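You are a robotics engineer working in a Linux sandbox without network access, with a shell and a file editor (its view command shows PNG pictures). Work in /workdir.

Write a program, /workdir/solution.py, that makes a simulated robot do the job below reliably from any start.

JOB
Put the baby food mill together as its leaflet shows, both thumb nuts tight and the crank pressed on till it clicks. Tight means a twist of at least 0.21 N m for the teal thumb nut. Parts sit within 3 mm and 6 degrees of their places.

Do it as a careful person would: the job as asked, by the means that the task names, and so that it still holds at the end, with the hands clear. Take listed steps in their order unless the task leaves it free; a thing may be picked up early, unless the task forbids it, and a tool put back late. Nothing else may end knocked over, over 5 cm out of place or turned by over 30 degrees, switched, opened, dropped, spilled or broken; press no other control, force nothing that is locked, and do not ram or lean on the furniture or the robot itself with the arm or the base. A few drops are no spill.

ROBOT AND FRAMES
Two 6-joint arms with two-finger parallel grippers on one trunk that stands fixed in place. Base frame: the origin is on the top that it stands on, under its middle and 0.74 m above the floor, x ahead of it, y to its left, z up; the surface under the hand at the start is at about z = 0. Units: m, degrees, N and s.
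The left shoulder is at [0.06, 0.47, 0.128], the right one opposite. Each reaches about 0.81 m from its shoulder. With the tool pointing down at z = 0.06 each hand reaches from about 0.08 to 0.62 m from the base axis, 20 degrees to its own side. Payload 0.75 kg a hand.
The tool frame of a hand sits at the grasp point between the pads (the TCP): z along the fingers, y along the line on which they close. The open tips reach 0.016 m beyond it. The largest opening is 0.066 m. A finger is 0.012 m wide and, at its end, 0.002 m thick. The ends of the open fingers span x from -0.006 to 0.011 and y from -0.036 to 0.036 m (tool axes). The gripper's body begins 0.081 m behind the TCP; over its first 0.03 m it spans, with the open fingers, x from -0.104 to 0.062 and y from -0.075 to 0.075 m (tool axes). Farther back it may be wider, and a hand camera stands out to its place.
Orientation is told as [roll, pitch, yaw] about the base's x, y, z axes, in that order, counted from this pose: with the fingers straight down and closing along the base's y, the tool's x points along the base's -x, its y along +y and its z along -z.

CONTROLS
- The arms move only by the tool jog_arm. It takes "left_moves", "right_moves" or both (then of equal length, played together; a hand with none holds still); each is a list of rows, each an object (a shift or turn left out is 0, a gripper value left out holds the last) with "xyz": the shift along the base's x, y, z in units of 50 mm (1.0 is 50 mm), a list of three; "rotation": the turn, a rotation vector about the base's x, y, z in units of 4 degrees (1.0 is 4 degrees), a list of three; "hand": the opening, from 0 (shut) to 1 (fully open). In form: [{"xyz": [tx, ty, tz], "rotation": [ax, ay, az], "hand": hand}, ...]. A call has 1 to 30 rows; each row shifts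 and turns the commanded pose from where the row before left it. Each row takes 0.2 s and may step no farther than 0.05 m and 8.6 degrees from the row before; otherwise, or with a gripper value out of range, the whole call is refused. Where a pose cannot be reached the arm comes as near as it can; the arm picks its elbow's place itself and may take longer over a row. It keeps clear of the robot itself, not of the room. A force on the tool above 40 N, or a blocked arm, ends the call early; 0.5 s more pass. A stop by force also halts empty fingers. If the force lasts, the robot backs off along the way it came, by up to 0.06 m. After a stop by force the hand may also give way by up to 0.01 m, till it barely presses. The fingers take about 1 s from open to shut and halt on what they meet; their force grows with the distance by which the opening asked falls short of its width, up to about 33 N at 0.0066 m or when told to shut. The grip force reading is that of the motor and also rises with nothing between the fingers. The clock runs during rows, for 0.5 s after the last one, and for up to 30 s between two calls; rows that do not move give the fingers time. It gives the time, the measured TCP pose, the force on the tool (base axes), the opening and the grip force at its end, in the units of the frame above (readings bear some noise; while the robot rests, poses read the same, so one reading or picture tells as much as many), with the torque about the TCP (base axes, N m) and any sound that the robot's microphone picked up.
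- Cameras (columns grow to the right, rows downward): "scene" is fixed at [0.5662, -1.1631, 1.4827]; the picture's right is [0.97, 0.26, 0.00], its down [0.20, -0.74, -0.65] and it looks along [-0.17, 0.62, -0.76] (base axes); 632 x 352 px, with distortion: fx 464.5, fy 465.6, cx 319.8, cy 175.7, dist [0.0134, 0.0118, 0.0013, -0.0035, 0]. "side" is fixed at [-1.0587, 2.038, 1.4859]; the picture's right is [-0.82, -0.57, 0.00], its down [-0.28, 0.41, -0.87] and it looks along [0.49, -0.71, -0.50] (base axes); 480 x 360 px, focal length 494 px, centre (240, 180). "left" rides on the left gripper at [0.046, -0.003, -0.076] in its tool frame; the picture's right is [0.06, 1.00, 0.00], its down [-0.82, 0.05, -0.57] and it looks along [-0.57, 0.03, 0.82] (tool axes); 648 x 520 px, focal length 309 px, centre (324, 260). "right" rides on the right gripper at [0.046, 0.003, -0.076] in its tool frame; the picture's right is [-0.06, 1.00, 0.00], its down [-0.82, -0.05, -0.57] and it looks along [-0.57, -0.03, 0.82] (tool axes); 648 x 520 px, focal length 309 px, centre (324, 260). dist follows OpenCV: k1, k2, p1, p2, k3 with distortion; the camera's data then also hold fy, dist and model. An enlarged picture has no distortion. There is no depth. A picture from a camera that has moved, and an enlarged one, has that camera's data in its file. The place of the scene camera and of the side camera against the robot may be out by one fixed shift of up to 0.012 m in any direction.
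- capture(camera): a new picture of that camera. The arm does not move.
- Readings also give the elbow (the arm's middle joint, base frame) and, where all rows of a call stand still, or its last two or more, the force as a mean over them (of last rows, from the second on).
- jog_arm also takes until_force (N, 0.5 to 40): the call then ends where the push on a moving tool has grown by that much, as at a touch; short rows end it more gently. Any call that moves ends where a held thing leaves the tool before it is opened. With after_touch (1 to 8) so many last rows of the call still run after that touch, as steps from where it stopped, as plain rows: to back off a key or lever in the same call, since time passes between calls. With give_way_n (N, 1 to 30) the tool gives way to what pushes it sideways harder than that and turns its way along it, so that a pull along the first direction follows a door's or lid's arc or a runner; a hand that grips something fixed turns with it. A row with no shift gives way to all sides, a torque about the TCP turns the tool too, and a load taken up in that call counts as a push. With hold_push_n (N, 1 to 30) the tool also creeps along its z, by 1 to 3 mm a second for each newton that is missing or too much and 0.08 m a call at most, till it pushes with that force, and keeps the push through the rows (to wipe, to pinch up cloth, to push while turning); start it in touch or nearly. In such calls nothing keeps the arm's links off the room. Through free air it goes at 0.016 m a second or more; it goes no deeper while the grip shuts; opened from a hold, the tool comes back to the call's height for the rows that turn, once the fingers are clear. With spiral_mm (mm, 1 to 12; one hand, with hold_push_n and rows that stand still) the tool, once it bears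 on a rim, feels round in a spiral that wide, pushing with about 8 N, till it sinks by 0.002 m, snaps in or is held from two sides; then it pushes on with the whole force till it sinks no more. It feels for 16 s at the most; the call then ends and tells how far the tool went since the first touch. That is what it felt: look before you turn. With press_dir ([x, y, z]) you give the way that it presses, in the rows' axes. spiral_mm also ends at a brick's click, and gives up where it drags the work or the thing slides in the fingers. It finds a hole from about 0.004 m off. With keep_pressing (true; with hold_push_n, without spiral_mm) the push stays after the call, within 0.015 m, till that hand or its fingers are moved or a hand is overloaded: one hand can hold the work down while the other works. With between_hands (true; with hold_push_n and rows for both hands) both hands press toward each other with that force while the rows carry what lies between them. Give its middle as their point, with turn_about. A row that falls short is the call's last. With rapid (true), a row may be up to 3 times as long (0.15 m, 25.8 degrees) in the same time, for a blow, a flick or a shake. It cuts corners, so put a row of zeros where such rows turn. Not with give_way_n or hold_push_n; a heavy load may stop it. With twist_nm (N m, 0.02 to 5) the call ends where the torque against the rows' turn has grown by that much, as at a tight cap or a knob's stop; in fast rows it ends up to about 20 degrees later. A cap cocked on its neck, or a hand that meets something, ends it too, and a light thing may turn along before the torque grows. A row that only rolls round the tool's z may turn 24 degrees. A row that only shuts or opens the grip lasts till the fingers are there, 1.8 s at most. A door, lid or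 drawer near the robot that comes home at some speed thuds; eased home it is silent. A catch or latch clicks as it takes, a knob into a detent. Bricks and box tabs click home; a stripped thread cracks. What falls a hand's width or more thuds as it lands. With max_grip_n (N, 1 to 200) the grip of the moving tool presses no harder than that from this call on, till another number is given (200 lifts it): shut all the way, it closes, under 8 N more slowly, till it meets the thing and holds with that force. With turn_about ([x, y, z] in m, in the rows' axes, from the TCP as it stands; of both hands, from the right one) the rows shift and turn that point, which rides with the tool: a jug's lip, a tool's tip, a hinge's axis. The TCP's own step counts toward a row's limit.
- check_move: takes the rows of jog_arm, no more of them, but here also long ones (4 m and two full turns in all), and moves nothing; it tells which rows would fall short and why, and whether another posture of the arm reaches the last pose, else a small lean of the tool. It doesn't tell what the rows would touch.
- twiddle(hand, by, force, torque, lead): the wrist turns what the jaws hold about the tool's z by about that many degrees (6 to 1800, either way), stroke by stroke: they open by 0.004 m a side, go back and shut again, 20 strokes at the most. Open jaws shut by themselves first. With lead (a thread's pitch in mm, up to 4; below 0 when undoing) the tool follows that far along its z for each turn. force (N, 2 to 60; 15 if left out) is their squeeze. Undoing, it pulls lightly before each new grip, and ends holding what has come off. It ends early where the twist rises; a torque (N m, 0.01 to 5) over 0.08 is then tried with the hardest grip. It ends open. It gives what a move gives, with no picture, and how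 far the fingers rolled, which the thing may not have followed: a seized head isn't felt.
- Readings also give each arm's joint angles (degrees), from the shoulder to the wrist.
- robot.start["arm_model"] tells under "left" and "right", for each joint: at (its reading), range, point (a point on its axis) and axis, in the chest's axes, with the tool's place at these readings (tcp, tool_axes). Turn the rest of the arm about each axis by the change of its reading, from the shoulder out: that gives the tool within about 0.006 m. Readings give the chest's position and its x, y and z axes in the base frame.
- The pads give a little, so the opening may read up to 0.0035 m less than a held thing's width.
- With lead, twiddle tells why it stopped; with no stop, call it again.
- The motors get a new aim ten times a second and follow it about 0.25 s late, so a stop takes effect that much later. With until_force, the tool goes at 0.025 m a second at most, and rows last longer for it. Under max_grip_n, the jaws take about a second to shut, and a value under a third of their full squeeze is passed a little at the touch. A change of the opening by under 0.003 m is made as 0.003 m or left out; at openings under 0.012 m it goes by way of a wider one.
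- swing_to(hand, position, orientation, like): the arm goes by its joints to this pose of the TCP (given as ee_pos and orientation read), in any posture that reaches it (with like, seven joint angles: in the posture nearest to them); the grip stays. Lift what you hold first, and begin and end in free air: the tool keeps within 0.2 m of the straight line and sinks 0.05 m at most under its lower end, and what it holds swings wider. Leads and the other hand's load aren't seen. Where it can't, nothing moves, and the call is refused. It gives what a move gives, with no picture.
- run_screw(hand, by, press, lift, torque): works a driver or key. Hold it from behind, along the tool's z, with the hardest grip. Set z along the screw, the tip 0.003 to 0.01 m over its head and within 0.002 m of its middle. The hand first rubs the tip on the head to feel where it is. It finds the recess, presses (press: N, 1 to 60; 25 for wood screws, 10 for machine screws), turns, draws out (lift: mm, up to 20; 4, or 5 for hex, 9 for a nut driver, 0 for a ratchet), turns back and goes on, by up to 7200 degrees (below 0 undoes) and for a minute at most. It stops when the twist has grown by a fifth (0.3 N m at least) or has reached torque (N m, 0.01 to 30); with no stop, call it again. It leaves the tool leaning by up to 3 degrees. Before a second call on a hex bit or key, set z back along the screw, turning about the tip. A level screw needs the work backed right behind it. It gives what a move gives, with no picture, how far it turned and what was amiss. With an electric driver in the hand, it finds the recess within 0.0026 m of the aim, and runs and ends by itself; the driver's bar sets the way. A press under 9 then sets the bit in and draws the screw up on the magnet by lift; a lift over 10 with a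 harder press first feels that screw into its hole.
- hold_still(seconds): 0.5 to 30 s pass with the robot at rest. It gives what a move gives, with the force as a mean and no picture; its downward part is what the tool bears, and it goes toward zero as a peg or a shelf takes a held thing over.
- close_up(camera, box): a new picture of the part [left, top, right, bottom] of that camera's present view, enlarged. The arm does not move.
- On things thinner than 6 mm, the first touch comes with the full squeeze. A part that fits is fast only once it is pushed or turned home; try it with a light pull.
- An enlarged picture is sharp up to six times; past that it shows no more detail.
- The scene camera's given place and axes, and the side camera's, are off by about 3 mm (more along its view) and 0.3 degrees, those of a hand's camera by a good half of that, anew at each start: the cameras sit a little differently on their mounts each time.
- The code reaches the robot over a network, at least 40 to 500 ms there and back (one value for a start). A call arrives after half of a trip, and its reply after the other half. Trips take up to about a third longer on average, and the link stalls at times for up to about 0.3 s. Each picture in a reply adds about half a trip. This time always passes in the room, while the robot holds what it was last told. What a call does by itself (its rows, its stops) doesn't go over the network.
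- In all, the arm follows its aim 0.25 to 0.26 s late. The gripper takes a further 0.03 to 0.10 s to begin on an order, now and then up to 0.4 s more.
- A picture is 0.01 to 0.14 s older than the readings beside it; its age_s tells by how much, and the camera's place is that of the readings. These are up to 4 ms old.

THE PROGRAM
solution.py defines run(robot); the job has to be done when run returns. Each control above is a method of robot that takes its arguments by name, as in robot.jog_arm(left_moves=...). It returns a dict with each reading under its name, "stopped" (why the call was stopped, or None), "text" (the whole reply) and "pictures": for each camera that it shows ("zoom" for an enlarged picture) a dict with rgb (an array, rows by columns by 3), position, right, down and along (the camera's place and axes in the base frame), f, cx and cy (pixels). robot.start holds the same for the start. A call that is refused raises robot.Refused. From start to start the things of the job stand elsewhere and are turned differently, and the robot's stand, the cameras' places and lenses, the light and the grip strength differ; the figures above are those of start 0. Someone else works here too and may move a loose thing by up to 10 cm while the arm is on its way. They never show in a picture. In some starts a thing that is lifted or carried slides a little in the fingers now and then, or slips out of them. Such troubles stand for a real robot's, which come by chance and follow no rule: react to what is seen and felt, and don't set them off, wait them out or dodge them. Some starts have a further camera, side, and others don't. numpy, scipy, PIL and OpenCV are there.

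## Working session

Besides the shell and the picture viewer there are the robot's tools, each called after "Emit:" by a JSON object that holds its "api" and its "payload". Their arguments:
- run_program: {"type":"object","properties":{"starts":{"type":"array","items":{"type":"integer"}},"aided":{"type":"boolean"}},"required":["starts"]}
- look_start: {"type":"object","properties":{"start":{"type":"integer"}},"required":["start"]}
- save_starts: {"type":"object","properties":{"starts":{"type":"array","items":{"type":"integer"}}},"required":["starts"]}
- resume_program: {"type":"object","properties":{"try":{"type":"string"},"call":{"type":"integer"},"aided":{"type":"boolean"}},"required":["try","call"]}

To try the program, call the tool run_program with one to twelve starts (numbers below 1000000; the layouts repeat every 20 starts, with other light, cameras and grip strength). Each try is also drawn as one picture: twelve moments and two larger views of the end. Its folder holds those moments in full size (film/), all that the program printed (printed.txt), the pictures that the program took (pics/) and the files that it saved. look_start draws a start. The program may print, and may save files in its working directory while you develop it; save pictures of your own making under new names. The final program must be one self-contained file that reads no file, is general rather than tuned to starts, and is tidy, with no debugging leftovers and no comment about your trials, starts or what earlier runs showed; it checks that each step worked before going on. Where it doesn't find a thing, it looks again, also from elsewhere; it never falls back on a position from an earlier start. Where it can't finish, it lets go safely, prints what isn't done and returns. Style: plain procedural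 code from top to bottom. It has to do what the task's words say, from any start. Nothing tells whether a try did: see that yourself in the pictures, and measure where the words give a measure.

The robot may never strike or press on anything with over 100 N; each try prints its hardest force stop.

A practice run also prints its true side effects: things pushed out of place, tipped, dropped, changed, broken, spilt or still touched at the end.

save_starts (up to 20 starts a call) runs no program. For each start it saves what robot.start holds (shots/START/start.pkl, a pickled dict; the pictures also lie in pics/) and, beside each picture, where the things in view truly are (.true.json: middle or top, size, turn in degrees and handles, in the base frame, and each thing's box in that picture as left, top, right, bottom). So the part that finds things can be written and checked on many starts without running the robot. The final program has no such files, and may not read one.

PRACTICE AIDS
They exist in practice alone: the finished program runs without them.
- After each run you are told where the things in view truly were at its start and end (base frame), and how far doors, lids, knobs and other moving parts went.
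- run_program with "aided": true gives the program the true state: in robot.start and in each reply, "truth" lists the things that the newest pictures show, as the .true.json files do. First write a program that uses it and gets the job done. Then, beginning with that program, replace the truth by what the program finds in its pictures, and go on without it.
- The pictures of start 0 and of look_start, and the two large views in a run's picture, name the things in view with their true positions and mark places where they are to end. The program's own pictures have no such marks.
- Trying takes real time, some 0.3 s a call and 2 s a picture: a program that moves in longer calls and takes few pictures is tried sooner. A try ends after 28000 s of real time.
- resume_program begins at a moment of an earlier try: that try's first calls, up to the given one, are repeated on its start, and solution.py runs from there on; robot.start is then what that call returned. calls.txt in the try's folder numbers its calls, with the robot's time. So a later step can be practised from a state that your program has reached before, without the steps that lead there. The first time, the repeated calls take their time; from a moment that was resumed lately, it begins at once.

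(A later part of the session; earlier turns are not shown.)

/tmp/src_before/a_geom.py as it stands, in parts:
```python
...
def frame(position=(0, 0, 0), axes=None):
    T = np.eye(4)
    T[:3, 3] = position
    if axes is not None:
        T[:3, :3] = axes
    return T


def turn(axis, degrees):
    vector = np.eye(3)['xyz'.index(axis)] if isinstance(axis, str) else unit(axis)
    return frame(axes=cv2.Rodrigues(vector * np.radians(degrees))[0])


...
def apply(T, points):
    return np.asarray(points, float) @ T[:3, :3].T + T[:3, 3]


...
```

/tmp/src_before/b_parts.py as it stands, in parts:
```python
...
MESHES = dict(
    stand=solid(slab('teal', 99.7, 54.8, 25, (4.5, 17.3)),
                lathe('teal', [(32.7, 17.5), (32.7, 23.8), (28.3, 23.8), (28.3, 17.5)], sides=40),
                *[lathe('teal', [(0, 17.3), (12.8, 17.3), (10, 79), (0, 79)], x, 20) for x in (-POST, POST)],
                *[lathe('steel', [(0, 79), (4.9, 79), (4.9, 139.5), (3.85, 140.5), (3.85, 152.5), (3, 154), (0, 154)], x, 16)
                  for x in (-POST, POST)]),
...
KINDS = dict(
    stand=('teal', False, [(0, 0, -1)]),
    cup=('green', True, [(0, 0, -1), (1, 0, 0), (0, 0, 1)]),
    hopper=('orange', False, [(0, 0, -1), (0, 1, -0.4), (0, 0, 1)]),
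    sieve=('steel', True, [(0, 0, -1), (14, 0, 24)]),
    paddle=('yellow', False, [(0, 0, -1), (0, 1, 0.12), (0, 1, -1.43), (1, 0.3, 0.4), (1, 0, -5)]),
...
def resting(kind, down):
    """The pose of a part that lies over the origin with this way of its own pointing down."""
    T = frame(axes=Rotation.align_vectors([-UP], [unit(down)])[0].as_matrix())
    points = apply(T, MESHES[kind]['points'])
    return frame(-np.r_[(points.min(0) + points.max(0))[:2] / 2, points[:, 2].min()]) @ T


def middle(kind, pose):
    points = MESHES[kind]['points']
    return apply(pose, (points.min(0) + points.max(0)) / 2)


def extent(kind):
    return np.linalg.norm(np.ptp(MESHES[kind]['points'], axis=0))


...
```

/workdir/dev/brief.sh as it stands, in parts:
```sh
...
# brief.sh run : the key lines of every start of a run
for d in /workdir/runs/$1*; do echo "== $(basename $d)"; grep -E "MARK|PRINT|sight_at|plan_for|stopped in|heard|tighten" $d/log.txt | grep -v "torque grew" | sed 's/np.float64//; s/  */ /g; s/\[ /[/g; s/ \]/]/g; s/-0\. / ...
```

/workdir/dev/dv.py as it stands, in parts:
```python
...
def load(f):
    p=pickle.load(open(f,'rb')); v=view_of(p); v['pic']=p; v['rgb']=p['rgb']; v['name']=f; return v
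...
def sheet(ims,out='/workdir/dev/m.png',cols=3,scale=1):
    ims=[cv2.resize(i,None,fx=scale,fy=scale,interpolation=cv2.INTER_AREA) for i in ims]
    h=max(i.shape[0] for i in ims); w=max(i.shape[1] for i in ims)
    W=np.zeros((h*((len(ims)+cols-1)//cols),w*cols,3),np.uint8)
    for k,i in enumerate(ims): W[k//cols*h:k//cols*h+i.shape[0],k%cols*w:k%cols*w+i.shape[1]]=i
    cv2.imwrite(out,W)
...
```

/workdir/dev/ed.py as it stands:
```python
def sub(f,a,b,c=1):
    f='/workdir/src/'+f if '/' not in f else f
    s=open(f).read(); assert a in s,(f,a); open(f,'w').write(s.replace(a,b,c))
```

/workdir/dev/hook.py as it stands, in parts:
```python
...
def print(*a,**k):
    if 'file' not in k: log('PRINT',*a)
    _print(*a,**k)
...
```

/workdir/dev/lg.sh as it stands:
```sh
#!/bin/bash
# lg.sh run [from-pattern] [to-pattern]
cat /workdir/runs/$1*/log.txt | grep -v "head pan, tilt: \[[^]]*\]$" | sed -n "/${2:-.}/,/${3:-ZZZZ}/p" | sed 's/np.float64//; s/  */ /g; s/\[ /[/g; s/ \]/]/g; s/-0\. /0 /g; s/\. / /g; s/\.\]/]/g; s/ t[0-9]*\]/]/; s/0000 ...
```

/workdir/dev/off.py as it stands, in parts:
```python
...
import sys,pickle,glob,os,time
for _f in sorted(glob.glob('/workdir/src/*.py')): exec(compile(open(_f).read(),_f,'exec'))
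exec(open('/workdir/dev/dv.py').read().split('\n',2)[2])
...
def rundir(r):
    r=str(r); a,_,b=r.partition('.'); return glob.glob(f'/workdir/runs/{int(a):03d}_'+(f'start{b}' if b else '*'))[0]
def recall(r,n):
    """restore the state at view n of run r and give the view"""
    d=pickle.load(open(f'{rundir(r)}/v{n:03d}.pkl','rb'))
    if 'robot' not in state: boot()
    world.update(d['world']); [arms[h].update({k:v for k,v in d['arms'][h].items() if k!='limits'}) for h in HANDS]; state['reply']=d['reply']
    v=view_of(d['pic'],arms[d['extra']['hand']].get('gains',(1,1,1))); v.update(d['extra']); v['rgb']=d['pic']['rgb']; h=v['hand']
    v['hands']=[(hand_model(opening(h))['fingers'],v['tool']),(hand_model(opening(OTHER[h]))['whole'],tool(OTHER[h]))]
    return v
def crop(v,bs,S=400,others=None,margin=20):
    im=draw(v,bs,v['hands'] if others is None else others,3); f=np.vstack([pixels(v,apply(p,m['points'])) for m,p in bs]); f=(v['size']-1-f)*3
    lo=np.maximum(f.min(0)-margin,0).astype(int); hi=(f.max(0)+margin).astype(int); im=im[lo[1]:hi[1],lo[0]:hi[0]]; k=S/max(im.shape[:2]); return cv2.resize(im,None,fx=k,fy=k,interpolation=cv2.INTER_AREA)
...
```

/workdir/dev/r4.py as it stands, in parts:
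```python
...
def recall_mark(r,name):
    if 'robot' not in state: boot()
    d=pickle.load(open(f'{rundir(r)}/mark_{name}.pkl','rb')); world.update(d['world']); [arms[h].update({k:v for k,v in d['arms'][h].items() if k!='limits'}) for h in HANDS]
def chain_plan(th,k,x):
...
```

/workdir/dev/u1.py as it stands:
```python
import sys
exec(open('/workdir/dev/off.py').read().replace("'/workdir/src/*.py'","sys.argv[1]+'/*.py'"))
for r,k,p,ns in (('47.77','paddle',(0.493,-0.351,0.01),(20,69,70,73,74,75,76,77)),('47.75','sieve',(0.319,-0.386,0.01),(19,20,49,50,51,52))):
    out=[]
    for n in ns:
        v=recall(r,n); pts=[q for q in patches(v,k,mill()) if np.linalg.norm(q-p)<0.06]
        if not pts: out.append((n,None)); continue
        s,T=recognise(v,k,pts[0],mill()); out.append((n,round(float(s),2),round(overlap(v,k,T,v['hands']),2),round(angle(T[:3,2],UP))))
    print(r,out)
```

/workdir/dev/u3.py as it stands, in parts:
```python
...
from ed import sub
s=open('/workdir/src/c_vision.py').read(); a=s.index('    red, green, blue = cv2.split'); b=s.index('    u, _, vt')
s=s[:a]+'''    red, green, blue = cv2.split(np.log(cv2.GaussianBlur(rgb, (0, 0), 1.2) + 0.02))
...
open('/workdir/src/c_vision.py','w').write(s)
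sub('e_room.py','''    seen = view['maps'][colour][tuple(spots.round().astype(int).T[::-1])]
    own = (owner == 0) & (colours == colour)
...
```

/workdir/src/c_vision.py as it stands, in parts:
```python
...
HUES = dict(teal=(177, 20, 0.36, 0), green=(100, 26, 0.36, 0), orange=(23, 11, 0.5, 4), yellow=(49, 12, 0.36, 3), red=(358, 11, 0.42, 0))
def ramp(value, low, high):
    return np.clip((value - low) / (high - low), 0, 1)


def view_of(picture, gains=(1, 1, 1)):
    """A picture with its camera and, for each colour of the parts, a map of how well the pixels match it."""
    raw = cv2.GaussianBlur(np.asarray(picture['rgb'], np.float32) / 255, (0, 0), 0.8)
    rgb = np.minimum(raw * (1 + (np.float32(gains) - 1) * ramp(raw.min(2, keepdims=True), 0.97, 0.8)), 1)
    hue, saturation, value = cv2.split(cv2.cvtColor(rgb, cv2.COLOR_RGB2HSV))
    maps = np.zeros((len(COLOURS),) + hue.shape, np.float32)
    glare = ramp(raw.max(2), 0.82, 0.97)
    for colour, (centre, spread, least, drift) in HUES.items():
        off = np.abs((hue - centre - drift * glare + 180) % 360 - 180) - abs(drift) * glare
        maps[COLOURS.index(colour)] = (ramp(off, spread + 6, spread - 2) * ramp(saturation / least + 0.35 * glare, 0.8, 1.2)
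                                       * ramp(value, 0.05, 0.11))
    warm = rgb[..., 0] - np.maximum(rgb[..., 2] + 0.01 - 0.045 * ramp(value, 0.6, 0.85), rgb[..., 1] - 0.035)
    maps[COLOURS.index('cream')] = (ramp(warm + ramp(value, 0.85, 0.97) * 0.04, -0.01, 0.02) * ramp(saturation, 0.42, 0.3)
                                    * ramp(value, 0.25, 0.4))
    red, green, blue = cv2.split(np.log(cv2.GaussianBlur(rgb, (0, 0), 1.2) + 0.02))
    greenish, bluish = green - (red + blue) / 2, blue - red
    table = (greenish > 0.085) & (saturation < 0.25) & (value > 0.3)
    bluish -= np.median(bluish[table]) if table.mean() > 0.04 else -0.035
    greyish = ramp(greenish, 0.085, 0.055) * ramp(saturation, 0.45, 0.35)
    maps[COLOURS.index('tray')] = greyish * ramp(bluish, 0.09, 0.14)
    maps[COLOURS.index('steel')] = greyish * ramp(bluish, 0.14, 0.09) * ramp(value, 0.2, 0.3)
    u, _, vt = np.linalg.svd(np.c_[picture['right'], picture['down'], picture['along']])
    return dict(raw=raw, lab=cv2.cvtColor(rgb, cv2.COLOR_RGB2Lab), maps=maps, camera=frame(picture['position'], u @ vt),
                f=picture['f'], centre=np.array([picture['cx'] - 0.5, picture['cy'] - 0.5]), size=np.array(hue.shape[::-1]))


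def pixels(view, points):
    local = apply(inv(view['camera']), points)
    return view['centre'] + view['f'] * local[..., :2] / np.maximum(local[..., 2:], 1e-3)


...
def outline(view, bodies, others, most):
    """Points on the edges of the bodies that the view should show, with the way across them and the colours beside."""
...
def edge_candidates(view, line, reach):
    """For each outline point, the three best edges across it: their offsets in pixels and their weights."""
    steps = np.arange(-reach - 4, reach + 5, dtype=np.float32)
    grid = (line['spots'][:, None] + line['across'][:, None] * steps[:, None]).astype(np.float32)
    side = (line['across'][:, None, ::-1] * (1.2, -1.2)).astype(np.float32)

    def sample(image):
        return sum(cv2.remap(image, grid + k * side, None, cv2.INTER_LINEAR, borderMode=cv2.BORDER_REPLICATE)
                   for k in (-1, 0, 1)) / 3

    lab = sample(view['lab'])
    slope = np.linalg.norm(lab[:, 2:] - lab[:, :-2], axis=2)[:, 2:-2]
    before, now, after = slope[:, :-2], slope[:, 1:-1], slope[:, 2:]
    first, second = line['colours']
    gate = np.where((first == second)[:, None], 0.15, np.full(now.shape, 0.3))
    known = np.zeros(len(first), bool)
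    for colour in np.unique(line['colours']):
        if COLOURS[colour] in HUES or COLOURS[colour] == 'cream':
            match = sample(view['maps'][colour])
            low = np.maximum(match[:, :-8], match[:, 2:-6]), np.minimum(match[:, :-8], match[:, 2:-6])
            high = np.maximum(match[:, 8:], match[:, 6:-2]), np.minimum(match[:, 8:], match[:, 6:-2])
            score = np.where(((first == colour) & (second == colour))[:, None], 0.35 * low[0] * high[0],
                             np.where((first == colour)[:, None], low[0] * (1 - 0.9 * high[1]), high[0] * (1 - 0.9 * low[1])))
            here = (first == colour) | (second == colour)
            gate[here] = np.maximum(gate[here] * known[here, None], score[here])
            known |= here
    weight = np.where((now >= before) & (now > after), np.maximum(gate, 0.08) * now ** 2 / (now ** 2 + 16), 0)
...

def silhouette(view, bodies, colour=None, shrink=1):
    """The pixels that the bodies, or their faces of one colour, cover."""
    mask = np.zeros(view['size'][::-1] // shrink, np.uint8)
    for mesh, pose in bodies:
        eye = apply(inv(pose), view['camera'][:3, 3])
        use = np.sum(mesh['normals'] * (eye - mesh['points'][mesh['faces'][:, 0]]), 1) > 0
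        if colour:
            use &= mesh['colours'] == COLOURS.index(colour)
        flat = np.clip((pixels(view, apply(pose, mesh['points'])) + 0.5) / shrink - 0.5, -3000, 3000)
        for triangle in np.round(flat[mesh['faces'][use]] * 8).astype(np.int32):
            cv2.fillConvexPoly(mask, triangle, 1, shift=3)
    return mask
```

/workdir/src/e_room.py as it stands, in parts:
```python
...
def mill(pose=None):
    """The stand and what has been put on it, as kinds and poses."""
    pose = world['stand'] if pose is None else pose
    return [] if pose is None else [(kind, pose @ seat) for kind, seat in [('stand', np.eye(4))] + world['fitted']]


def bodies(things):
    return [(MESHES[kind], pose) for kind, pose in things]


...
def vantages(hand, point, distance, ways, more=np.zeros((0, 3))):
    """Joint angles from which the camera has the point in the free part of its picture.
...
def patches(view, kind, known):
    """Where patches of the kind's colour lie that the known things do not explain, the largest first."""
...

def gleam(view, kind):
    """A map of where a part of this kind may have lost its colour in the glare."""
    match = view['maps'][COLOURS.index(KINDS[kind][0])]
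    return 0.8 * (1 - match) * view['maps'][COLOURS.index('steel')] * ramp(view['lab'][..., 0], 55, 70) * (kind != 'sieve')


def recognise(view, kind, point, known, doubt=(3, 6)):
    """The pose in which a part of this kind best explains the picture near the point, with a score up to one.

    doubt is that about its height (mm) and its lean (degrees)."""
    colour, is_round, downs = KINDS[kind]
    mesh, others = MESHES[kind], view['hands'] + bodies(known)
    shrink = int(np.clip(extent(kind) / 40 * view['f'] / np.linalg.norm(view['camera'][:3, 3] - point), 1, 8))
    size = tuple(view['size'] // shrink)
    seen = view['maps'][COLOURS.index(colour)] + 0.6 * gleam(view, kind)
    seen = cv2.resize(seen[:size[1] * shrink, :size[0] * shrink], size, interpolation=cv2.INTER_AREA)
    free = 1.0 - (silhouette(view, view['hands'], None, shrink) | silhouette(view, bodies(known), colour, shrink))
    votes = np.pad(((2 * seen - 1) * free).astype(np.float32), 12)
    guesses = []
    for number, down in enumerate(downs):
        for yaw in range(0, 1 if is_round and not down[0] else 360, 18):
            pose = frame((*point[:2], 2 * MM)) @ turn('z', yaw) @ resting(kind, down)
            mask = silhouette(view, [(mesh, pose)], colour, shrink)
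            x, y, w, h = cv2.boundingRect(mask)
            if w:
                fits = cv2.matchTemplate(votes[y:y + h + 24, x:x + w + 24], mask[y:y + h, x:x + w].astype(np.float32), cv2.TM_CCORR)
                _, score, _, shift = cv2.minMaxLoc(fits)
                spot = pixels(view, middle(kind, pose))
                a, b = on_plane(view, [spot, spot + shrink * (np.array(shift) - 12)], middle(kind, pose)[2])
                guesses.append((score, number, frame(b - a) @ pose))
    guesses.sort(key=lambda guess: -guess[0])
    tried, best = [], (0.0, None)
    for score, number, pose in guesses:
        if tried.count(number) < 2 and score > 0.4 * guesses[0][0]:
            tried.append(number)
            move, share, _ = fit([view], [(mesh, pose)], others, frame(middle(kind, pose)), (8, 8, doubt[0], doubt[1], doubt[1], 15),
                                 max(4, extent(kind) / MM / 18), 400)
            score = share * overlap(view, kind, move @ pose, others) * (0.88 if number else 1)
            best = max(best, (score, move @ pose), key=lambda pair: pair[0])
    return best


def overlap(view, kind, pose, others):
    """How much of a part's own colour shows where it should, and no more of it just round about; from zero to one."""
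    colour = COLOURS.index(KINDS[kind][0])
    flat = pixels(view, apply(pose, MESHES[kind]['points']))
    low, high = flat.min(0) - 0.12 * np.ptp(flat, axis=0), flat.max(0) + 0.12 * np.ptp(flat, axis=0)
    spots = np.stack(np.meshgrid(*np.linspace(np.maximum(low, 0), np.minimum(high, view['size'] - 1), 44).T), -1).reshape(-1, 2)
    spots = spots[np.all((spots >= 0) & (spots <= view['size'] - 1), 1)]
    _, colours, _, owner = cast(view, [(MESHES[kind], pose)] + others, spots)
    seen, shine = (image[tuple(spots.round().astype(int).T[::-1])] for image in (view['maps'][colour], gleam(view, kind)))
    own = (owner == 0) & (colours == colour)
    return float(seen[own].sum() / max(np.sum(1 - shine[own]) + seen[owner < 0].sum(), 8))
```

View /workdir/dev/m.png

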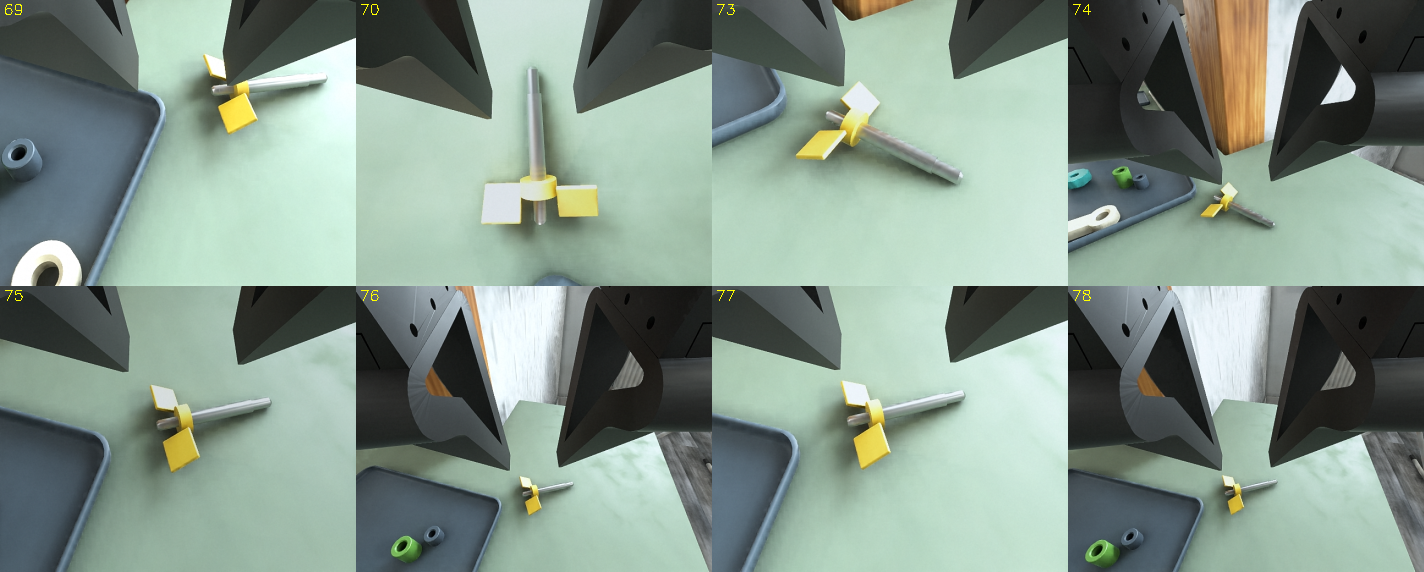

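```bash
cd /workdir; cat dev/ed.py; cat > /tmp/e1.py <<'EOF'
exec(open('/workdir/dev/ed.py').read())
sub('e_room.py','''    seen = view['maps'][COLOURS.index(colour)] + 0.6 * gleam(view, kind)
    seen = cv2.resize(seen[:size[1] * shrink, :size[0] * shrink], size, interpolation=cv2.INTER_AREA)
    free = 1.0 - (silhouette(view, view['hands'], None, shrink) | silhouette(view, bodies(known), colour, shrink))
    votes = np.pad(((2 * seen - 1) * free).astype(np.float32), 12)
    guesses = []
    for number, down in enumerate(downs):
        for yaw in range(0, 1 if is_round and not down[0] else 360, 18):
            pose = frame((*point[:2], 2 * MM)) @ turn('z', yaw) @ resting(kind, down)
            mask = silhouette(view, [(mesh, pose)], colour, shrink)
            x, y, w, h = cv2.boundingRect(mask)
            if w:
                fits = cv2.matchTemplate(votes[y:y + h + 24, x:x + w + 24], mask[y:y + h, x:x + w].astype(np.float32), cv2.TM_CCORR)
''','''    votes = {}
    for name in [colour] + ['steel'] * (kind == 'paddle'):
        seen = view['maps'][COLOURS.index(name)] + 0.6 * gleam(view, name)
        seen = cv2.resize(seen[:size[1] * shrink, :size[0] * shrink], size, interpolation=cv2.INTER_AREA)
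        free = 1.0 - (silhouette(view, view['hands'], None, shrink) | silhouette(view, bodies(known), name, shrink))
        votes[name] = np.pad(((2 * seen - 1) * free).astype(np.float32), 12)
    guesses = []
    for number, down in enumerate(downs):
        for yaw in range(0, 1 if is_round and not down[0] else 360, 18):
            pose = turn('z', yaw) @ resting(kind, down)
            pose = frame((*(point - heart(kind, pose))[:2], 2 * MM)) @ pose
            masks = {name: silhouette(view, [(mesh, pose)], name, shrink) for name in votes}
            x, y, w, h = cv2.boundingRect(sum(masks.values()))
            if w:
                fits = sum(cv2.matchTemplate(votes[name][y:y + h + 24, x:x + w + 24], np.float32(masks[name][y:y + h, x:x + w]), cv2.TM_CCORR)
                           for name in votes)
''')
sub('e_room.py','''def gleam(view, kind):
    """A map of where a part of this kind may have lost its colour in the glare."""
    match = view['maps'][COLOURS.index(KINDS[kind][0])]
    return 0.8 * (1 - match) * view['maps'][COLOURS.index('steel')] * ramp(view['lab'][..., 0], 55, 70) * (kind != 'sieve')


''','')
sub('e_room.py',"gleam(view, kind)))","gleam(view, KINDS[kind][0])))")
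sub('c_vision.py','''def pixels(view, points):''','''def gleam(view, colour):
    """A map of where a face of this colour may be washed out by glare."""
    grey = view['maps'][COLOURS.index('steel')] * (colour != 'steel')
    return 0.8 * (1 - view['maps'][COLOURS.index(colour)]) * grey * ramp(view['lab'][..., 0], 55, 70)


def pixels(view, points):''')
sub('b_parts.py','''def extent(kind):''','''def heart(kind, pose):
    """The middle of that much of a part as has its colour."""
    mesh = MESHES[kind]
    points = mesh['points'][mesh['faces'][mesh['colours'] == COLOURS.index(KINDS[kind][0])].ravel()]
    return apply(pose, (points.min(0) + points.max(0)) / 2)


def extent(kind):''')
EOF
python /tmp/e1.py; timeout 300 python dev/u1.py /workdir/src
```

```text
def sub(f,a,b,c=1):
    f='/workdir/src/'+f if '/' not in f else f
    s=open(f).read(); assert a in s,(f,a); open(f,'w').write(s.replace(a,b,c))Traceback (most recent call last):
  File "/workdir/dev/u1.py", line 8, in <module>
    s,T=recognise(v,k,pts[0],mill()); out.append((n,round(float(s),2),round(overlap(v,k,T,v['hands']),2),round(angle(T[:3,2],UP))))
                                                                            ~~~~~~~^^^^^^^^^^^^^^^^^^
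  File "/workdir/src/e_room.py", line 276, in overlap
    flat = pixels(view, apply(pose, MESHES[kind]['points']))
                        ~~~~~^^^^^^^^^^^^^^^^^^^^^^^^^^^^^^
  File "/workdir/src/a_geom.py", line 40, in apply
    return np.asarray(points, float) @ T[:3, :3].T + T[:3, 3]
                                       ~^^^^^^^^
TypeError: 'NoneType' object is not subscriptable
```

```bash
cd /workdir; cat > dev/u2.py <<'EOF'
import sys
exec(open('/workdir/dev/off.py').read().replace("'/workdir/src/*.py'","sys.argv[1]+'/*.py'"))
ims=[]
for r,k,p,ns in (('47.77','paddle',(0.493,-0.351,0.01),(20,69,70,73,74,75,76,77)),):
    for n in ns:
        v=recall(r,n); pts=[q for q in patches(v,k,mill()) if np.linalg.norm(q-p)<0.07]
        if not pts: print(n,None); continue
        s,T=recognise(v,k,pts[0],mill())
        if T is None: print(n,'no pose',pts); continue
        print(n,round(float(s),2),round(overlap(v,k,T,v['hands']),2),T[:3,2],middle(k,T)*1000, pts[0]*1000)
        ims.append(crop(v,bodies([(k,T)]),300,margin=60))
sheet(ims,cols=4)
EOF
timeout 300 python dev/u2.py /workdir/src
```

```text
20 0.42 0.61 [ 0.52 -0.85 -0.12] [ 491.69 -350.4     7.81] [ 466.46 -333.96   15.  ]
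69 0.19 0.61 [-0.07  0.04  1.  ] [ 478.03 -342.     42.76] [ 462.57 -336.88   15.  ]
70 no pose [array([ 0.47, -0.34,  0.01])]
73 no pose [array([ 0.47, -0.34,  0.02])]
74 no pose [array([ 0.47, -0.34,  0.01])]
75 no pose [array([ 0.47, -0.34,  0.01])]
76 no pose [array([ 0.47, -0.34,  0.01])]
77 no pose [array([ 0.47, -0.34,  0.02])]
```

```bash
cd /workdir; cat > dev/u3.py <<'EOF'
exec(open('/workdir/dev/off.py').read())
ims=[]
for n in (69,70,73,75):
    v=recall('47.77',n); print(arms['right']['gains'])
    m=np.dstack([v['maps'][COLOURS.index('steel')],v['maps'][COLOURS.index('yellow')],gleam(v,'yellow')])
    ims.append((m[::-1,::-1]*255).astype(np.uint8))
v=recall('47.77',70)
for (x,y) in ((265,370),(430,370),(325,250),(325,150),(330,335),(200,250),(500,250),(265,450)):
    c=v['raw'][519-y,647-x]; r,g,b=np.log(c+0.02); print(x,y,c,round(g-(r+b)/2,3),round(b-r,3),v['lab'][519-y,647-x])
sheet(ims,cols=4,scale=0.55)
EOF
timeout 300 python dev/u3.py
```

```text
[1.01 1.   1.02]
[1.01 1.   1.02]
[1.01 1.   1.02]
[1.01 1.   1.02]
265 370 [0.87 0.89 0.91] 0.004 0.053 [90.13 -0.09 -4.69]
430 370 [0.87 0.86 0.46] 0.301 -0.618 [ 86.15 -11.91  49.7 ]
325 250 [0.62 0.61 0.59] 0.009 -0.049 [64.62  1.17  1.89]
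325 150 [0.49 0.52 0.51] 0.044 0.041 [54.57 -2.64 -0.61]
330 335 [0.87 0.89 0.82] 0.054 -0.054 [89.48 -3.7   6.64]
200 250 [0.75 0.85 0.79] 0.103 0.047 [ 84.72 -10.41   3.67]
500 250 [0.72 0.83 0.76] 0.118 0.055 [ 82.51 -11.83   4.38]
265 450 [0.64 0.76 0.68] 0.134 0.057 [ 75.92 -12.64   5.11]
```

View /workdir/dev/m.png

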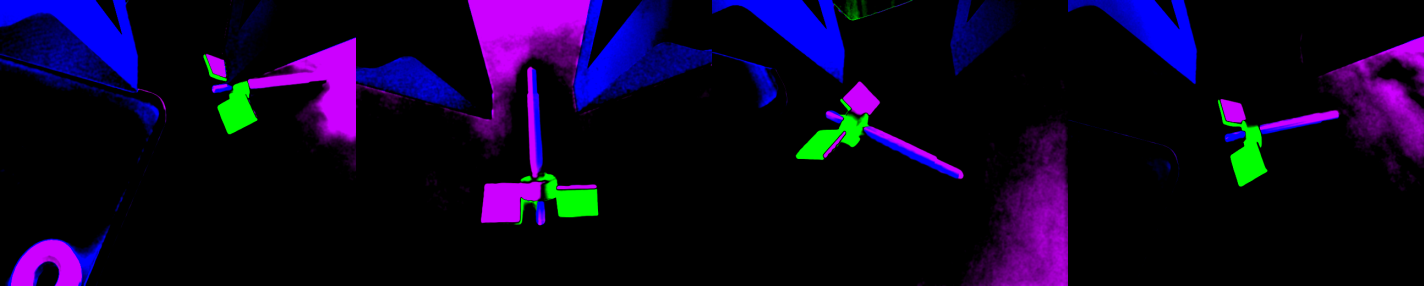

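```bash
cd /workdir; cat > dev/u3.py <<'EOF'
exec(open('/workdir/dev/off.py').read())
v=recall('47.77',75); k='paddle'
pts=patches(v,k,mill()); print(pts)
_f=fit
def fit(*a,**kw):
    r=_f(*a,**kw); print('fit',r[1]); return r
import inspect as I
src=open('/workdir/src/e_room.py').read(); src=src[src.index('def recognise'):src.index('def overlap')].replace("    tried, best","    print(shrink,[(round(g[0]),g[1]) for g in guesses[:12]]); global G; G=guesses\n    tried, best")
exec(src)
print(recognise(v,k,pts[0],mill())[0])
sheet([crop(v,bodies([(k,g[2])]),300,margin=100) for g in G[:4]],cols=4)
EOF
timeout 300 python dev/u3.py
```

```text
[array([ 0.47, -0.34,  0.01])]
7 [(-28, 3), (-37, 1), (-50, 3), (-56, 4), (-57, 3), (-57, 4), (-58, 0), (-59, 0), (-64, 4), (-65, 4), (-65, 4), (-66, 2)]
0.0
```

View /workdir/dev/m.png

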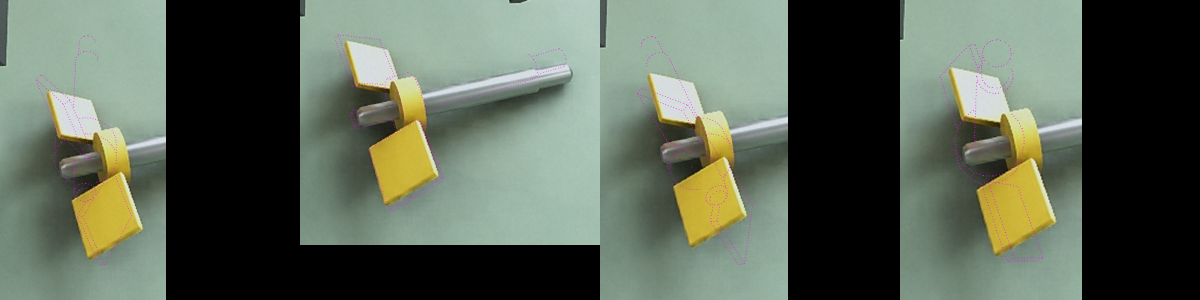

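```bash
cd /workdir; grep -n "shrink" src/*.py | grep -v "^src/e_room" ; cat > /tmp/e1.py <<'EOF'
exec(open('/workdir/dev/ed.py').read())
sub('e_room.py','''    size = tuple(view['size'] // shrink)
    votes = {}
    for name in [colour] + ['steel'] * (kind == 'paddle'):
        seen = view['maps'][COLOURS.index(name)] + 0.6 * gleam(view, name)
        seen = cv2.resize(seen[:size[1] * shrink, :size[0] * shrink], size, interpolation=cv2.INTER_AREA)
        free = 1.0 - (silhouette(view, view['hands'], None, shrink) | silhouette(view, bodies(known), name, shrink))
        votes[name] = np.pad(((2 * seen - 1) * free).astype(np.float32), 12)
''','''    votes = {}
    for name in [colour] + ['steel'] * (kind == 'paddle'):
        seen = view['maps'][COLOURS.index(name)] + 0.7 * gleam(view, name)
        free = 1 - (silhouette(view, view['hands']) | silhouette(view, bodies(known), name))
        votes[name] = np.pad(shrunk((2 * seen - 1) * free, shrink), 12)
''')
sub('e_room.py','''            masks = {name: silhouette(view, [(mesh, pose)], name, shrink) for name in votes}
            x, y, w, h = cv2.boundingRect(sum(masks.values()))
            if w:
                fits = sum(cv2.matchTemplate(votes[name][y:y + h + 24, x:x + w + 24], np.float32(masks[name][y:y + h, x:x + w]), cv2.TM_CCORR)
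                           for name in votes)
''','''            masks = {name: shrunk(silhouette(view, [(mesh, pose)], name), shrink) for name in votes}
            x, y, w, h = cv2.boundingRect(np.uint8(sum(masks.values()) > 0))
            if w:
                fits = sum(cv2.matchTemplate(votes[name][y:y + h + 24, x:x + w + 24], masks[name][y:y + h, x:x + w], cv2.TM_CCORR)
                           for name in votes)
''')
sub('e_room.py',"score > 0.4 * guesses[0][0]:","score > 0.4 * guesses[0][0] - 10:")
sub('c_vision.py',"def silhouette(view, bodies, colour=None, shrink=1):","def silhouette(view, bodies, colour=None):")
sub('c_vision.py',"view['size'][::-1] // shrink","view['size'][::-1]")
sub('c_vision.py',"np.clip((pixels(view, apply(pose, mesh['points'])) + 0.5) / shrink - 0.5, -3000, 3000)","np.clip(pixels(view, apply(pose, mesh['points'])), -3000, 3000)")
sub('c_vision.py','''def gleam(view, colour):''','''def shrunk(image, factor):
    rows, columns = np.array(image.shape) // factor
    return cv2.resize(np.float32(image[:rows * factor, :columns * factor]), (columns, rows), interpolation=cv2.INTER_AREA)


def gleam(view, colour):''')
EOF
python /tmp/e1.py; time timeout 300 python dev/u2.py /workdir/src
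```

```text
src/c_vision.py:191:def silhouette(view, bodies, colour=None, shrink=1):
src/c_vision.py:193:    mask = np.zeros(view['size'][::-1] // shrink, np.uint8)
src/c_vision.py:199:        flat = np.clip((pixels(view, apply(pose, mesh['points'])) + 0.5) / shrink - 0.5, -3000, 3000)
20 0.42 0.61 [ 0.52 -0.85 -0.12] [ 491.69 -350.4     7.81] [ 466.46 -333.96   15.  ]
69 0.66 0.88 [ 0.51 -0.85 -0.11] [ 493.12 -350.77    4.66] [ 462.57 -336.88   15.  ]
70 0.36 0.67 [ 0.52 -0.86  0.04] [ 491.6  -350.82    9.44] [ 466.21 -338.11   15.  ]
73 no pose [array([ 0.47, -0.34,  0.02])]
74 0.47 0.72 [ 0.5  -0.86 -0.1 ] [ 492.04 -350.73    6.31] [ 469.46 -338.7    15.  ]
75 0.53 0.8 [ 0.51 -0.85 -0.12] [ 492.62 -350.61    4.25] [ 465.75 -335.22   15.  ]
76 0.53 0.75 [ 0.51 -0.85 -0.12] [ 492.07 -350.76    5.87] [ 466.47 -335.32   15.  ]
77 0.55 0.82 [ 0.51 -0.85 -0.12] [ 492.85 -350.75    4.64] [ 466.02 -335.64   15.  ]
real	0m4.455s
user	0m5.715s
sys	0m0.155s
```

View /workdir/dev/m.png

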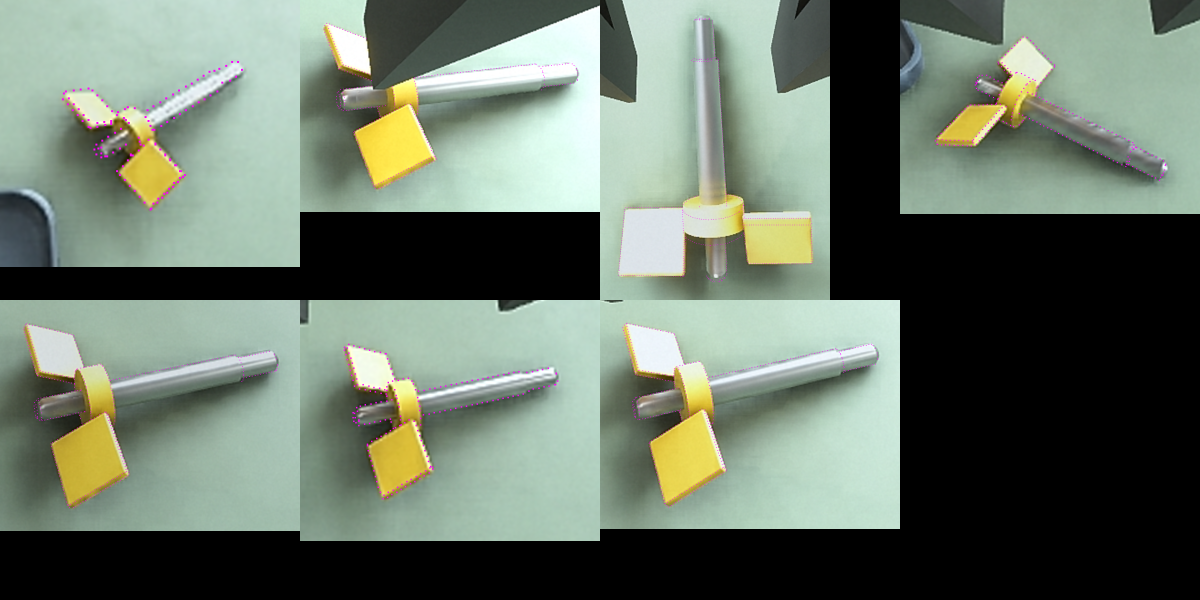

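```bash
cd /workdir; cat > /tmp/e1.py <<'EOF'
exec(open('/workdir/dev/ed.py').read())
sub('e_room.py',"if tried.count(number) < 2 and score > 0.4 * guesses[0][0] - 10:","if tried.count(number) < 2 and (score > 0.4 * guesses[0][0] or len(tried) < 3):")
EOF
python /tmp/e1.py; cat > dev/u3.py <<'EOF'
exec(open('/workdir/dev/off.py').read())
k='paddle'
for n in (73,70,75):
    v=recall('47.77',n)
    s,T=recognise(v,k,patches(v,k,mill())[0],mill()); print(n,s,T[:3,2])
    L=outline(v,bodies([(k,T)]),v['hands'],900); P=apply(inv(T),L['points'])*1000
    print(np.histogram(P[:,2],bins=[-1,14,21,30,40,50,63,77])[0])
    off,w=edge_candidates(v,L,5); sh=(P[:,2]>22)
    print('shaft w',np.percentile(w[sh,0],[10,50,90]),'off',np.percentile(np.abs(off[sh,0]),[10,50,90]),'rest w',np.percentile(w[~sh,0],[10,30,50,90]))
EOF
timeout 300 python dev/u3.py
```

```text
73 0.4792370819152261 [ 0.5  -0.86 -0.1 ]
[179 141  48  28  30  37  87]
shaft w [0.11 0.23 0.29] off [0.22 0.56 3.36] rest w [0.07 0.08 0.24 0.99]
70 0.36441728102638693 [ 0.52 -0.86  0.04]
[194 165  33  15  15  20  59]
shaft w [0.06 0.28 0.29] off [0.06 0.33 1.99] rest w [0.   0.07 0.08 0.99]
75 0.5291677838223084 [ 0.51 -0.85 -0.12]
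[213 122  25  11  11  14  44]
shaft w [0.22 0.28 0.29] off [0.34 1.2  2.97] rest w [0.08 0.08 0.31 0.99]
```

```bash
cd /workdir; cat > /tmp/e1.py <<'EOF'
exec(open('/workdir/dev/ed.py').read())
sub('c_vision.py','''    u, _, vt = np.linalg.svd(np.c_[picture['right'], picture['down'], picture['along']])
    return dict(raw=raw, lab=cv2.cvtColor(rgb, cv2.COLOR_RGB2Lab), maps=maps, camera=frame(picture['position'], u @ vt),
                f=picture['f'], centre=np.array([picture['cx'] - 0.5, picture['cy'] - 0.5]), size=np.array(hue.shape[::-1]))
''','''    lab = cv2.cvtColor(rgb, cv2.COLOR_RGB2Lab)
    u, _, vt = np.linalg.svd(np.c_[picture['right'], picture['down'], picture['along']])
    return dict(raw=raw, lab=lab, maps=maps, shine=maps[COLOURS.index('steel')] * ramp(lab[..., 0], 55, 70),
                camera=frame(picture['position'], u @ vt), f=picture['f'],
                centre=np.array([picture['cx'] - 0.5, picture['cy'] - 0.5]), size=np.array(hue.shape[::-1]))
''')
sub('c_vision.py','''    grey = view['maps'][COLOURS.index('steel')] * (colour != 'steel')
    return 0.8 * (1 - view['maps'][COLOURS.index(colour)]) * grey * ramp(view['lab'][..., 0], 55, 70)
''','''    return 0.8 * (colour != 'steel') * (1 - view['maps'][COLOURS.index(colour)]) * view['shine']
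''')
sub('c_vision.py','''    lab = sample(view['lab'])
''','''    lab, shine = sample(view['lab']), sample(view['shine'])
''')
sub('c_vision.py',"match = sample(view['maps'][colour])","match = np.maximum(sample(view['maps'][colour]), 0.25 * shine * (COLOURS[colour] in HUES))")
EOF
python /tmp/e1.py; timeout 300 python dev/u2.py /workdir/src; ls dev; ls runs | tail -40 | tr '\n' ' '
```

```text
20 0.48 0.61 [ 0.52 -0.85 -0.12] [ 491.69 -350.42    7.79] [ 466.46 -333.96   15.  ]
69 0.71 0.88 [ 0.51 -0.85 -0.11] [ 493.29 -350.72    4.44] [ 462.57 -336.88   15.  ]
70 0.5 0.66 [ 0.52 -0.85  0.04] [ 491.59 -350.79    9.41] [ 466.21 -338.11   15.  ]
73 0.58 0.77 [ 0.51 -0.86 -0.1 ] [ 492.26 -349.8     5.02] [ 468.12 -339.55   15.  ]
74 0.57 0.74 [ 0.5  -0.86 -0.1 ] [ 492.22 -350.19    5.68] [ 469.46 -338.7    15.  ]
75 0.59 0.8 [ 0.51 -0.85 -0.12] [ 492.64 -350.58    4.2 ] [ 465.75 -335.22   15.  ]
76 0.62 0.76 [ 0.5  -0.86 -0.12] [ 492.3  -350.81    5.51] [ 466.47 -335.32   15.  ]
77 0.64 0.83 [ 0.51 -0.85 -0.12] [ 492.92 -350.7     4.48] [ 466.02 -335.64   15.  ]
a1.py
base.py
brief.sh
col.pkl
d1.py
dv.py
e1.py
ed.py
g1.py
g2.py
g3.py
g4.py
hook.py
k1.py
k2.py
k3.py
k4.py
k5.py
kin.pkl
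lg.sh
m.png
m2.png
mont.py
o1.txt
o2.txt
off.py
pv.py
q.py
q1.py
q2.py
q3.py
r1.py
r2.py
r3.py
r4.py
r5.py
s1.py
s2.py
s3.py
s4.py
stub.py
t2.py
truth.py
u1.py
u2.py
u3.py
u4.py
u5.py
037_start44 037_start47 037_start48 037_start49 037_start50 037_start52 037_start53 037_start55 037_start57 038_start41 038_start42 038_start43 038_start44 038_start47 038_start48 038_start49 038_start50 038_start52 038_start53 038_start55 038_start57 040_start48 041_start42 042_start42 043_start42 044_start42 045_start42 046_start42 047_start60 047_start62 047_start65 047_start66 047_start68 047_start71 047_start74 047_start75 047_start76 047_start77 047_start78 047_start79 
```

```bash
cd /workdir; cat > dev/u6.py <<'EOF'
import sys,re
exec(open('/workdir/dev/off.py').read())
t0=time.time(); D={}
for d in sorted(glob.glob('/workdir/runs/047*')+glob.glob('/workdir/runs/038*'))[int(sys.argv[1])::2]:
    r=os.path.basename(d); r=f"{int(r[:3])}.{r.split('start')[1]}"
    for l in open(d+'/log.txt'):
        m=re.match(r'\[c\d+ v(\d+) t\d+\] inspect (\w+) True ([\d.]+) \[(.*?)\] up \[(.*?)\]',l)
        if not m or not os.path.exists(f'{d}/v{int(m[1]):03d}.pkl'): continue
        v=recall(r,int(m[1])); k=m[2]; p=np.array(m[4].split(),float)/1000; up=np.array(m[5].split(),float)
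        s,T=max([recognise(v,k,at,mill()) for at in patches(v,k,mill())[:1]]+[(0,None)],key=lambda a:a[0])
        D.setdefault(k,[]).append(s-float(m[3]))
        if T is None or s<float(m[3])-0.08 or np.linalg.norm(middle(k,T)-p)>0.002 or abs(T[2,2]-up[2])>0.08: print(r,m[1],k,m[3],round(s,2),None if T is None else (middle(k,T)-p)*1000,up,None if T is None else T[2,:3])
print({k:(len(x),round(np.mean(x),3)) for k,x in D.items()},time.time()-t0)
EOF
(timeout 550 python dev/u6.py 0 > /tmp/o0.txt 2>&1 &) ; timeout 550 python dev/u6.py 1; sleep 15; cat /tmp/o0.txt
```

```text
47.71 99 bridge 0.97 0.53 [ 0.36  3.62 -1.09] [ 0.01 -0.02  1.  ] [-0.05 -0.03  1.  ]
47.75 279 sieve 0.62 0.07 [ 15.03 -45.24   6.13] [-0.01 -0.02  1.  ] [-0.51 -0.   -0.86]
47.75 323 bridge 0.95 0.03 [-112.41   35.89   -2.08] [0.   0.03 1.  ] [-0.01 -0.01  1.  ]
{'cup': (14, np.float64(-0.001)), 'hopper': (12, np.float64(-0.001)), 'sieve': (14, np.float64(-0.04)), 'paddle': (13, np.float64(0.015)), 'sleeve': (18, np.float64(-0.001)), 'bridge': (11, np.float64(-0.119)), 'nut': (32, np.float64(-0.0)), 'crank': (20, np.float64(0.001))} 100.83539724349976
38.52 76 paddle 0.67 0.74 [ 0.06  1.93 -2.05] [-0.11 -0.45  0.89] [0.13 0.51 0.85]
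{'cup': (13, np.float64(-0.001)), 'hopper': (12, np.float64(-0.0)), 'sieve': (13, np.float64(0.043)), 'paddle': (12, np.float64(0.005)), 'sleeve': (12, np.float64(-0.0)), 'bridge': (14, np.float64(0.005)), 'nut': (47, np.float64(-0.0)), 'crank': (16, np.float64(-0.001))} 99.03666615486145
```

```bash
cd /workdir; dev/lg.sh 047_start76 "MARK crank" | head -12; cat > dev/u7.py <<'EOF'
exec(open('/workdir/dev/r4.py').read().split("if __name__")[0])
v=recall('47.76',20); recall_mark('47.76','crank')
th=[t for t in world['loose'] if t['kind']=='crank']; print([(t['score'],middle('crank',t['pose']),t['pose'][2,:3]) for t in th])
th=th[0]; p=middle('crank',th['pose'])
d=pickle.load(open(sorted(glob.glob(rundir('47.76')+'/v*.pkl'))[-1],'rb')); state['reply']=d['reply']
for hand in HANDS:
  for dist in (0.15+0.6*extent('crank'),0.28,0.36):
    ok=[(e,s,sp) for e in (40,52,62,72,82,90) for s in (0,30,-30,60,-60,95,-95,130,-130,180) for sp in (0,) if list(vantages(hand,p,dist,[(e,s,sp)]))]
    print(hand,dist,ok)
print(chain_plan(th,'crank',0)[0])
EOF
timeout 500 python dev/u7.py
```

```text
[c548 v167] MARK crank
[c550 v167] inspect crank False 0.8 [213 460 8] up [-0.16 0.99 -0.04]
[c556 v169] inspect crank False 0.77 [213 460 10] up [-0.14 0.99 -0.03]
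[c572 v175] inspect crank False 0.73 [214 459 8] up [-0.11 0.99 -0.05]
[c578 v177] inspect crank False 0.78 [213 460 7] up [-0.16 0.99 -0.02]
[c592 v182] inspect crank False 0.81 [213 459 11] up [-0.14 0.99 0.04]
[c595 v183] inspect crank False 0.81 [213 459 11] up [-0.14 0.99 -0.08]
[c600 v185] !! find the crank is nowhere to be seen
[c600 v185] PRINT Trying again: the crank is nowhere to be seen.
[c607 v187] inspect crank False 0.78 [212 460 10] up [0.59 -0.3 -0.75]
[c623 v193] inspect crank False 0.73 [214 460 8] up [-0.08 0.99 -0.08]
[c629 v195] inspect crank False 0.79 [213 460 7] up [-0.13 0.99 -0.05]
[(np.float64(0.7955507419249568), array([0.21, 0.46, 0.01]), array([-0.16,  0.99, -0.04]))]
left 0.1959338409908529 [(40, -95, 0), (40, 130, 0), (40, -130, 0), (52, 130, 0), (52, -130, 0), (62, 130, 0), (62, -130, 0), (82, 0, 0), (90, 0, 0), (90, 30, 0), (90, -30, 0), (90, -60, 0)]
left 0.28 [(40, 60, 0), (40, -60, 0), (40, 95, 0), (40, -95, 0), (40, 130, 0), (40, -130, 0), (52, 60, 0), (52, -60, 0), (52, 95, 0), (52, -95, 0), (52, 130, 0), (52, -130, 0), (62, 60, 0), (62, -60, 0), (62, 95, 0), (62, -95, 0), (62, 130, 0), (62, -130, 0), (72, 0, 0), (72, 30, 0), (72, -30, 0), (72, 60, 0), (72, -60, 0), (72, 95, 0), (72, -95, 0), (72, 130, 0), (72, -130, 0), (82, 0, 0), (82, 30, 0), (82, -30, 0), (82, 60, 0), (82, -60, 0), (82, 95, 0), (82, -95, 0), (82, 130, 0), (82, -130, 0), (90, 0, 0), (90, 30, 0), (90, -30, 0), (90, 60, 0), (90, -60, 0), (90, 95, 0), (90, -95, 0), (90, 130, 0), (90, -130, 0)]
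left 0.36 [(40, 60, 0), (40, -60, 0), (40, 95, 0), (40, -95, 0), (40, 130, 0), (40, -130, 0), (52, 30, 0), (52, -30, 0), (52, 60, 0), (52, -60, 0), (52, 95, 0), (52, -95, 0), (52, 130, 0), (52, -130, 0), (62, 0, 0), (62, 30, 0), (62, -30, 0), (62, 60, 0), (62, -60, 0), (62, 95, 0), (62, -95, 0), (62, 130, 0), (62, -130, 0), (72, 0, 0), (72, 30, 0), (72, -30, 0), (72, 60, 0), (72, -60, 0), (72, 95, 0), (72, -95, 0), (72, 130, 0), (72, -130, 0), (82, 0, 0), (82, 30, 0), (82, -30, 0), (82, 60, 0), (82, -60, 0), (82, 95, 0), (82, -95, 0), (82, 130, 0), (82, -130, 0), (90, 0, 0), (90, 30, 0), (90, -30, 0), (90, 60, 0), (90, -60, 0), (90, 95, 0), (90, -95, 0), (90, 130, 0), (90, -130, 0)]
right 0.1959338409908529 []
right 0.28 []
right 0.36 []
cra l18.8 t80 w16 29s
```

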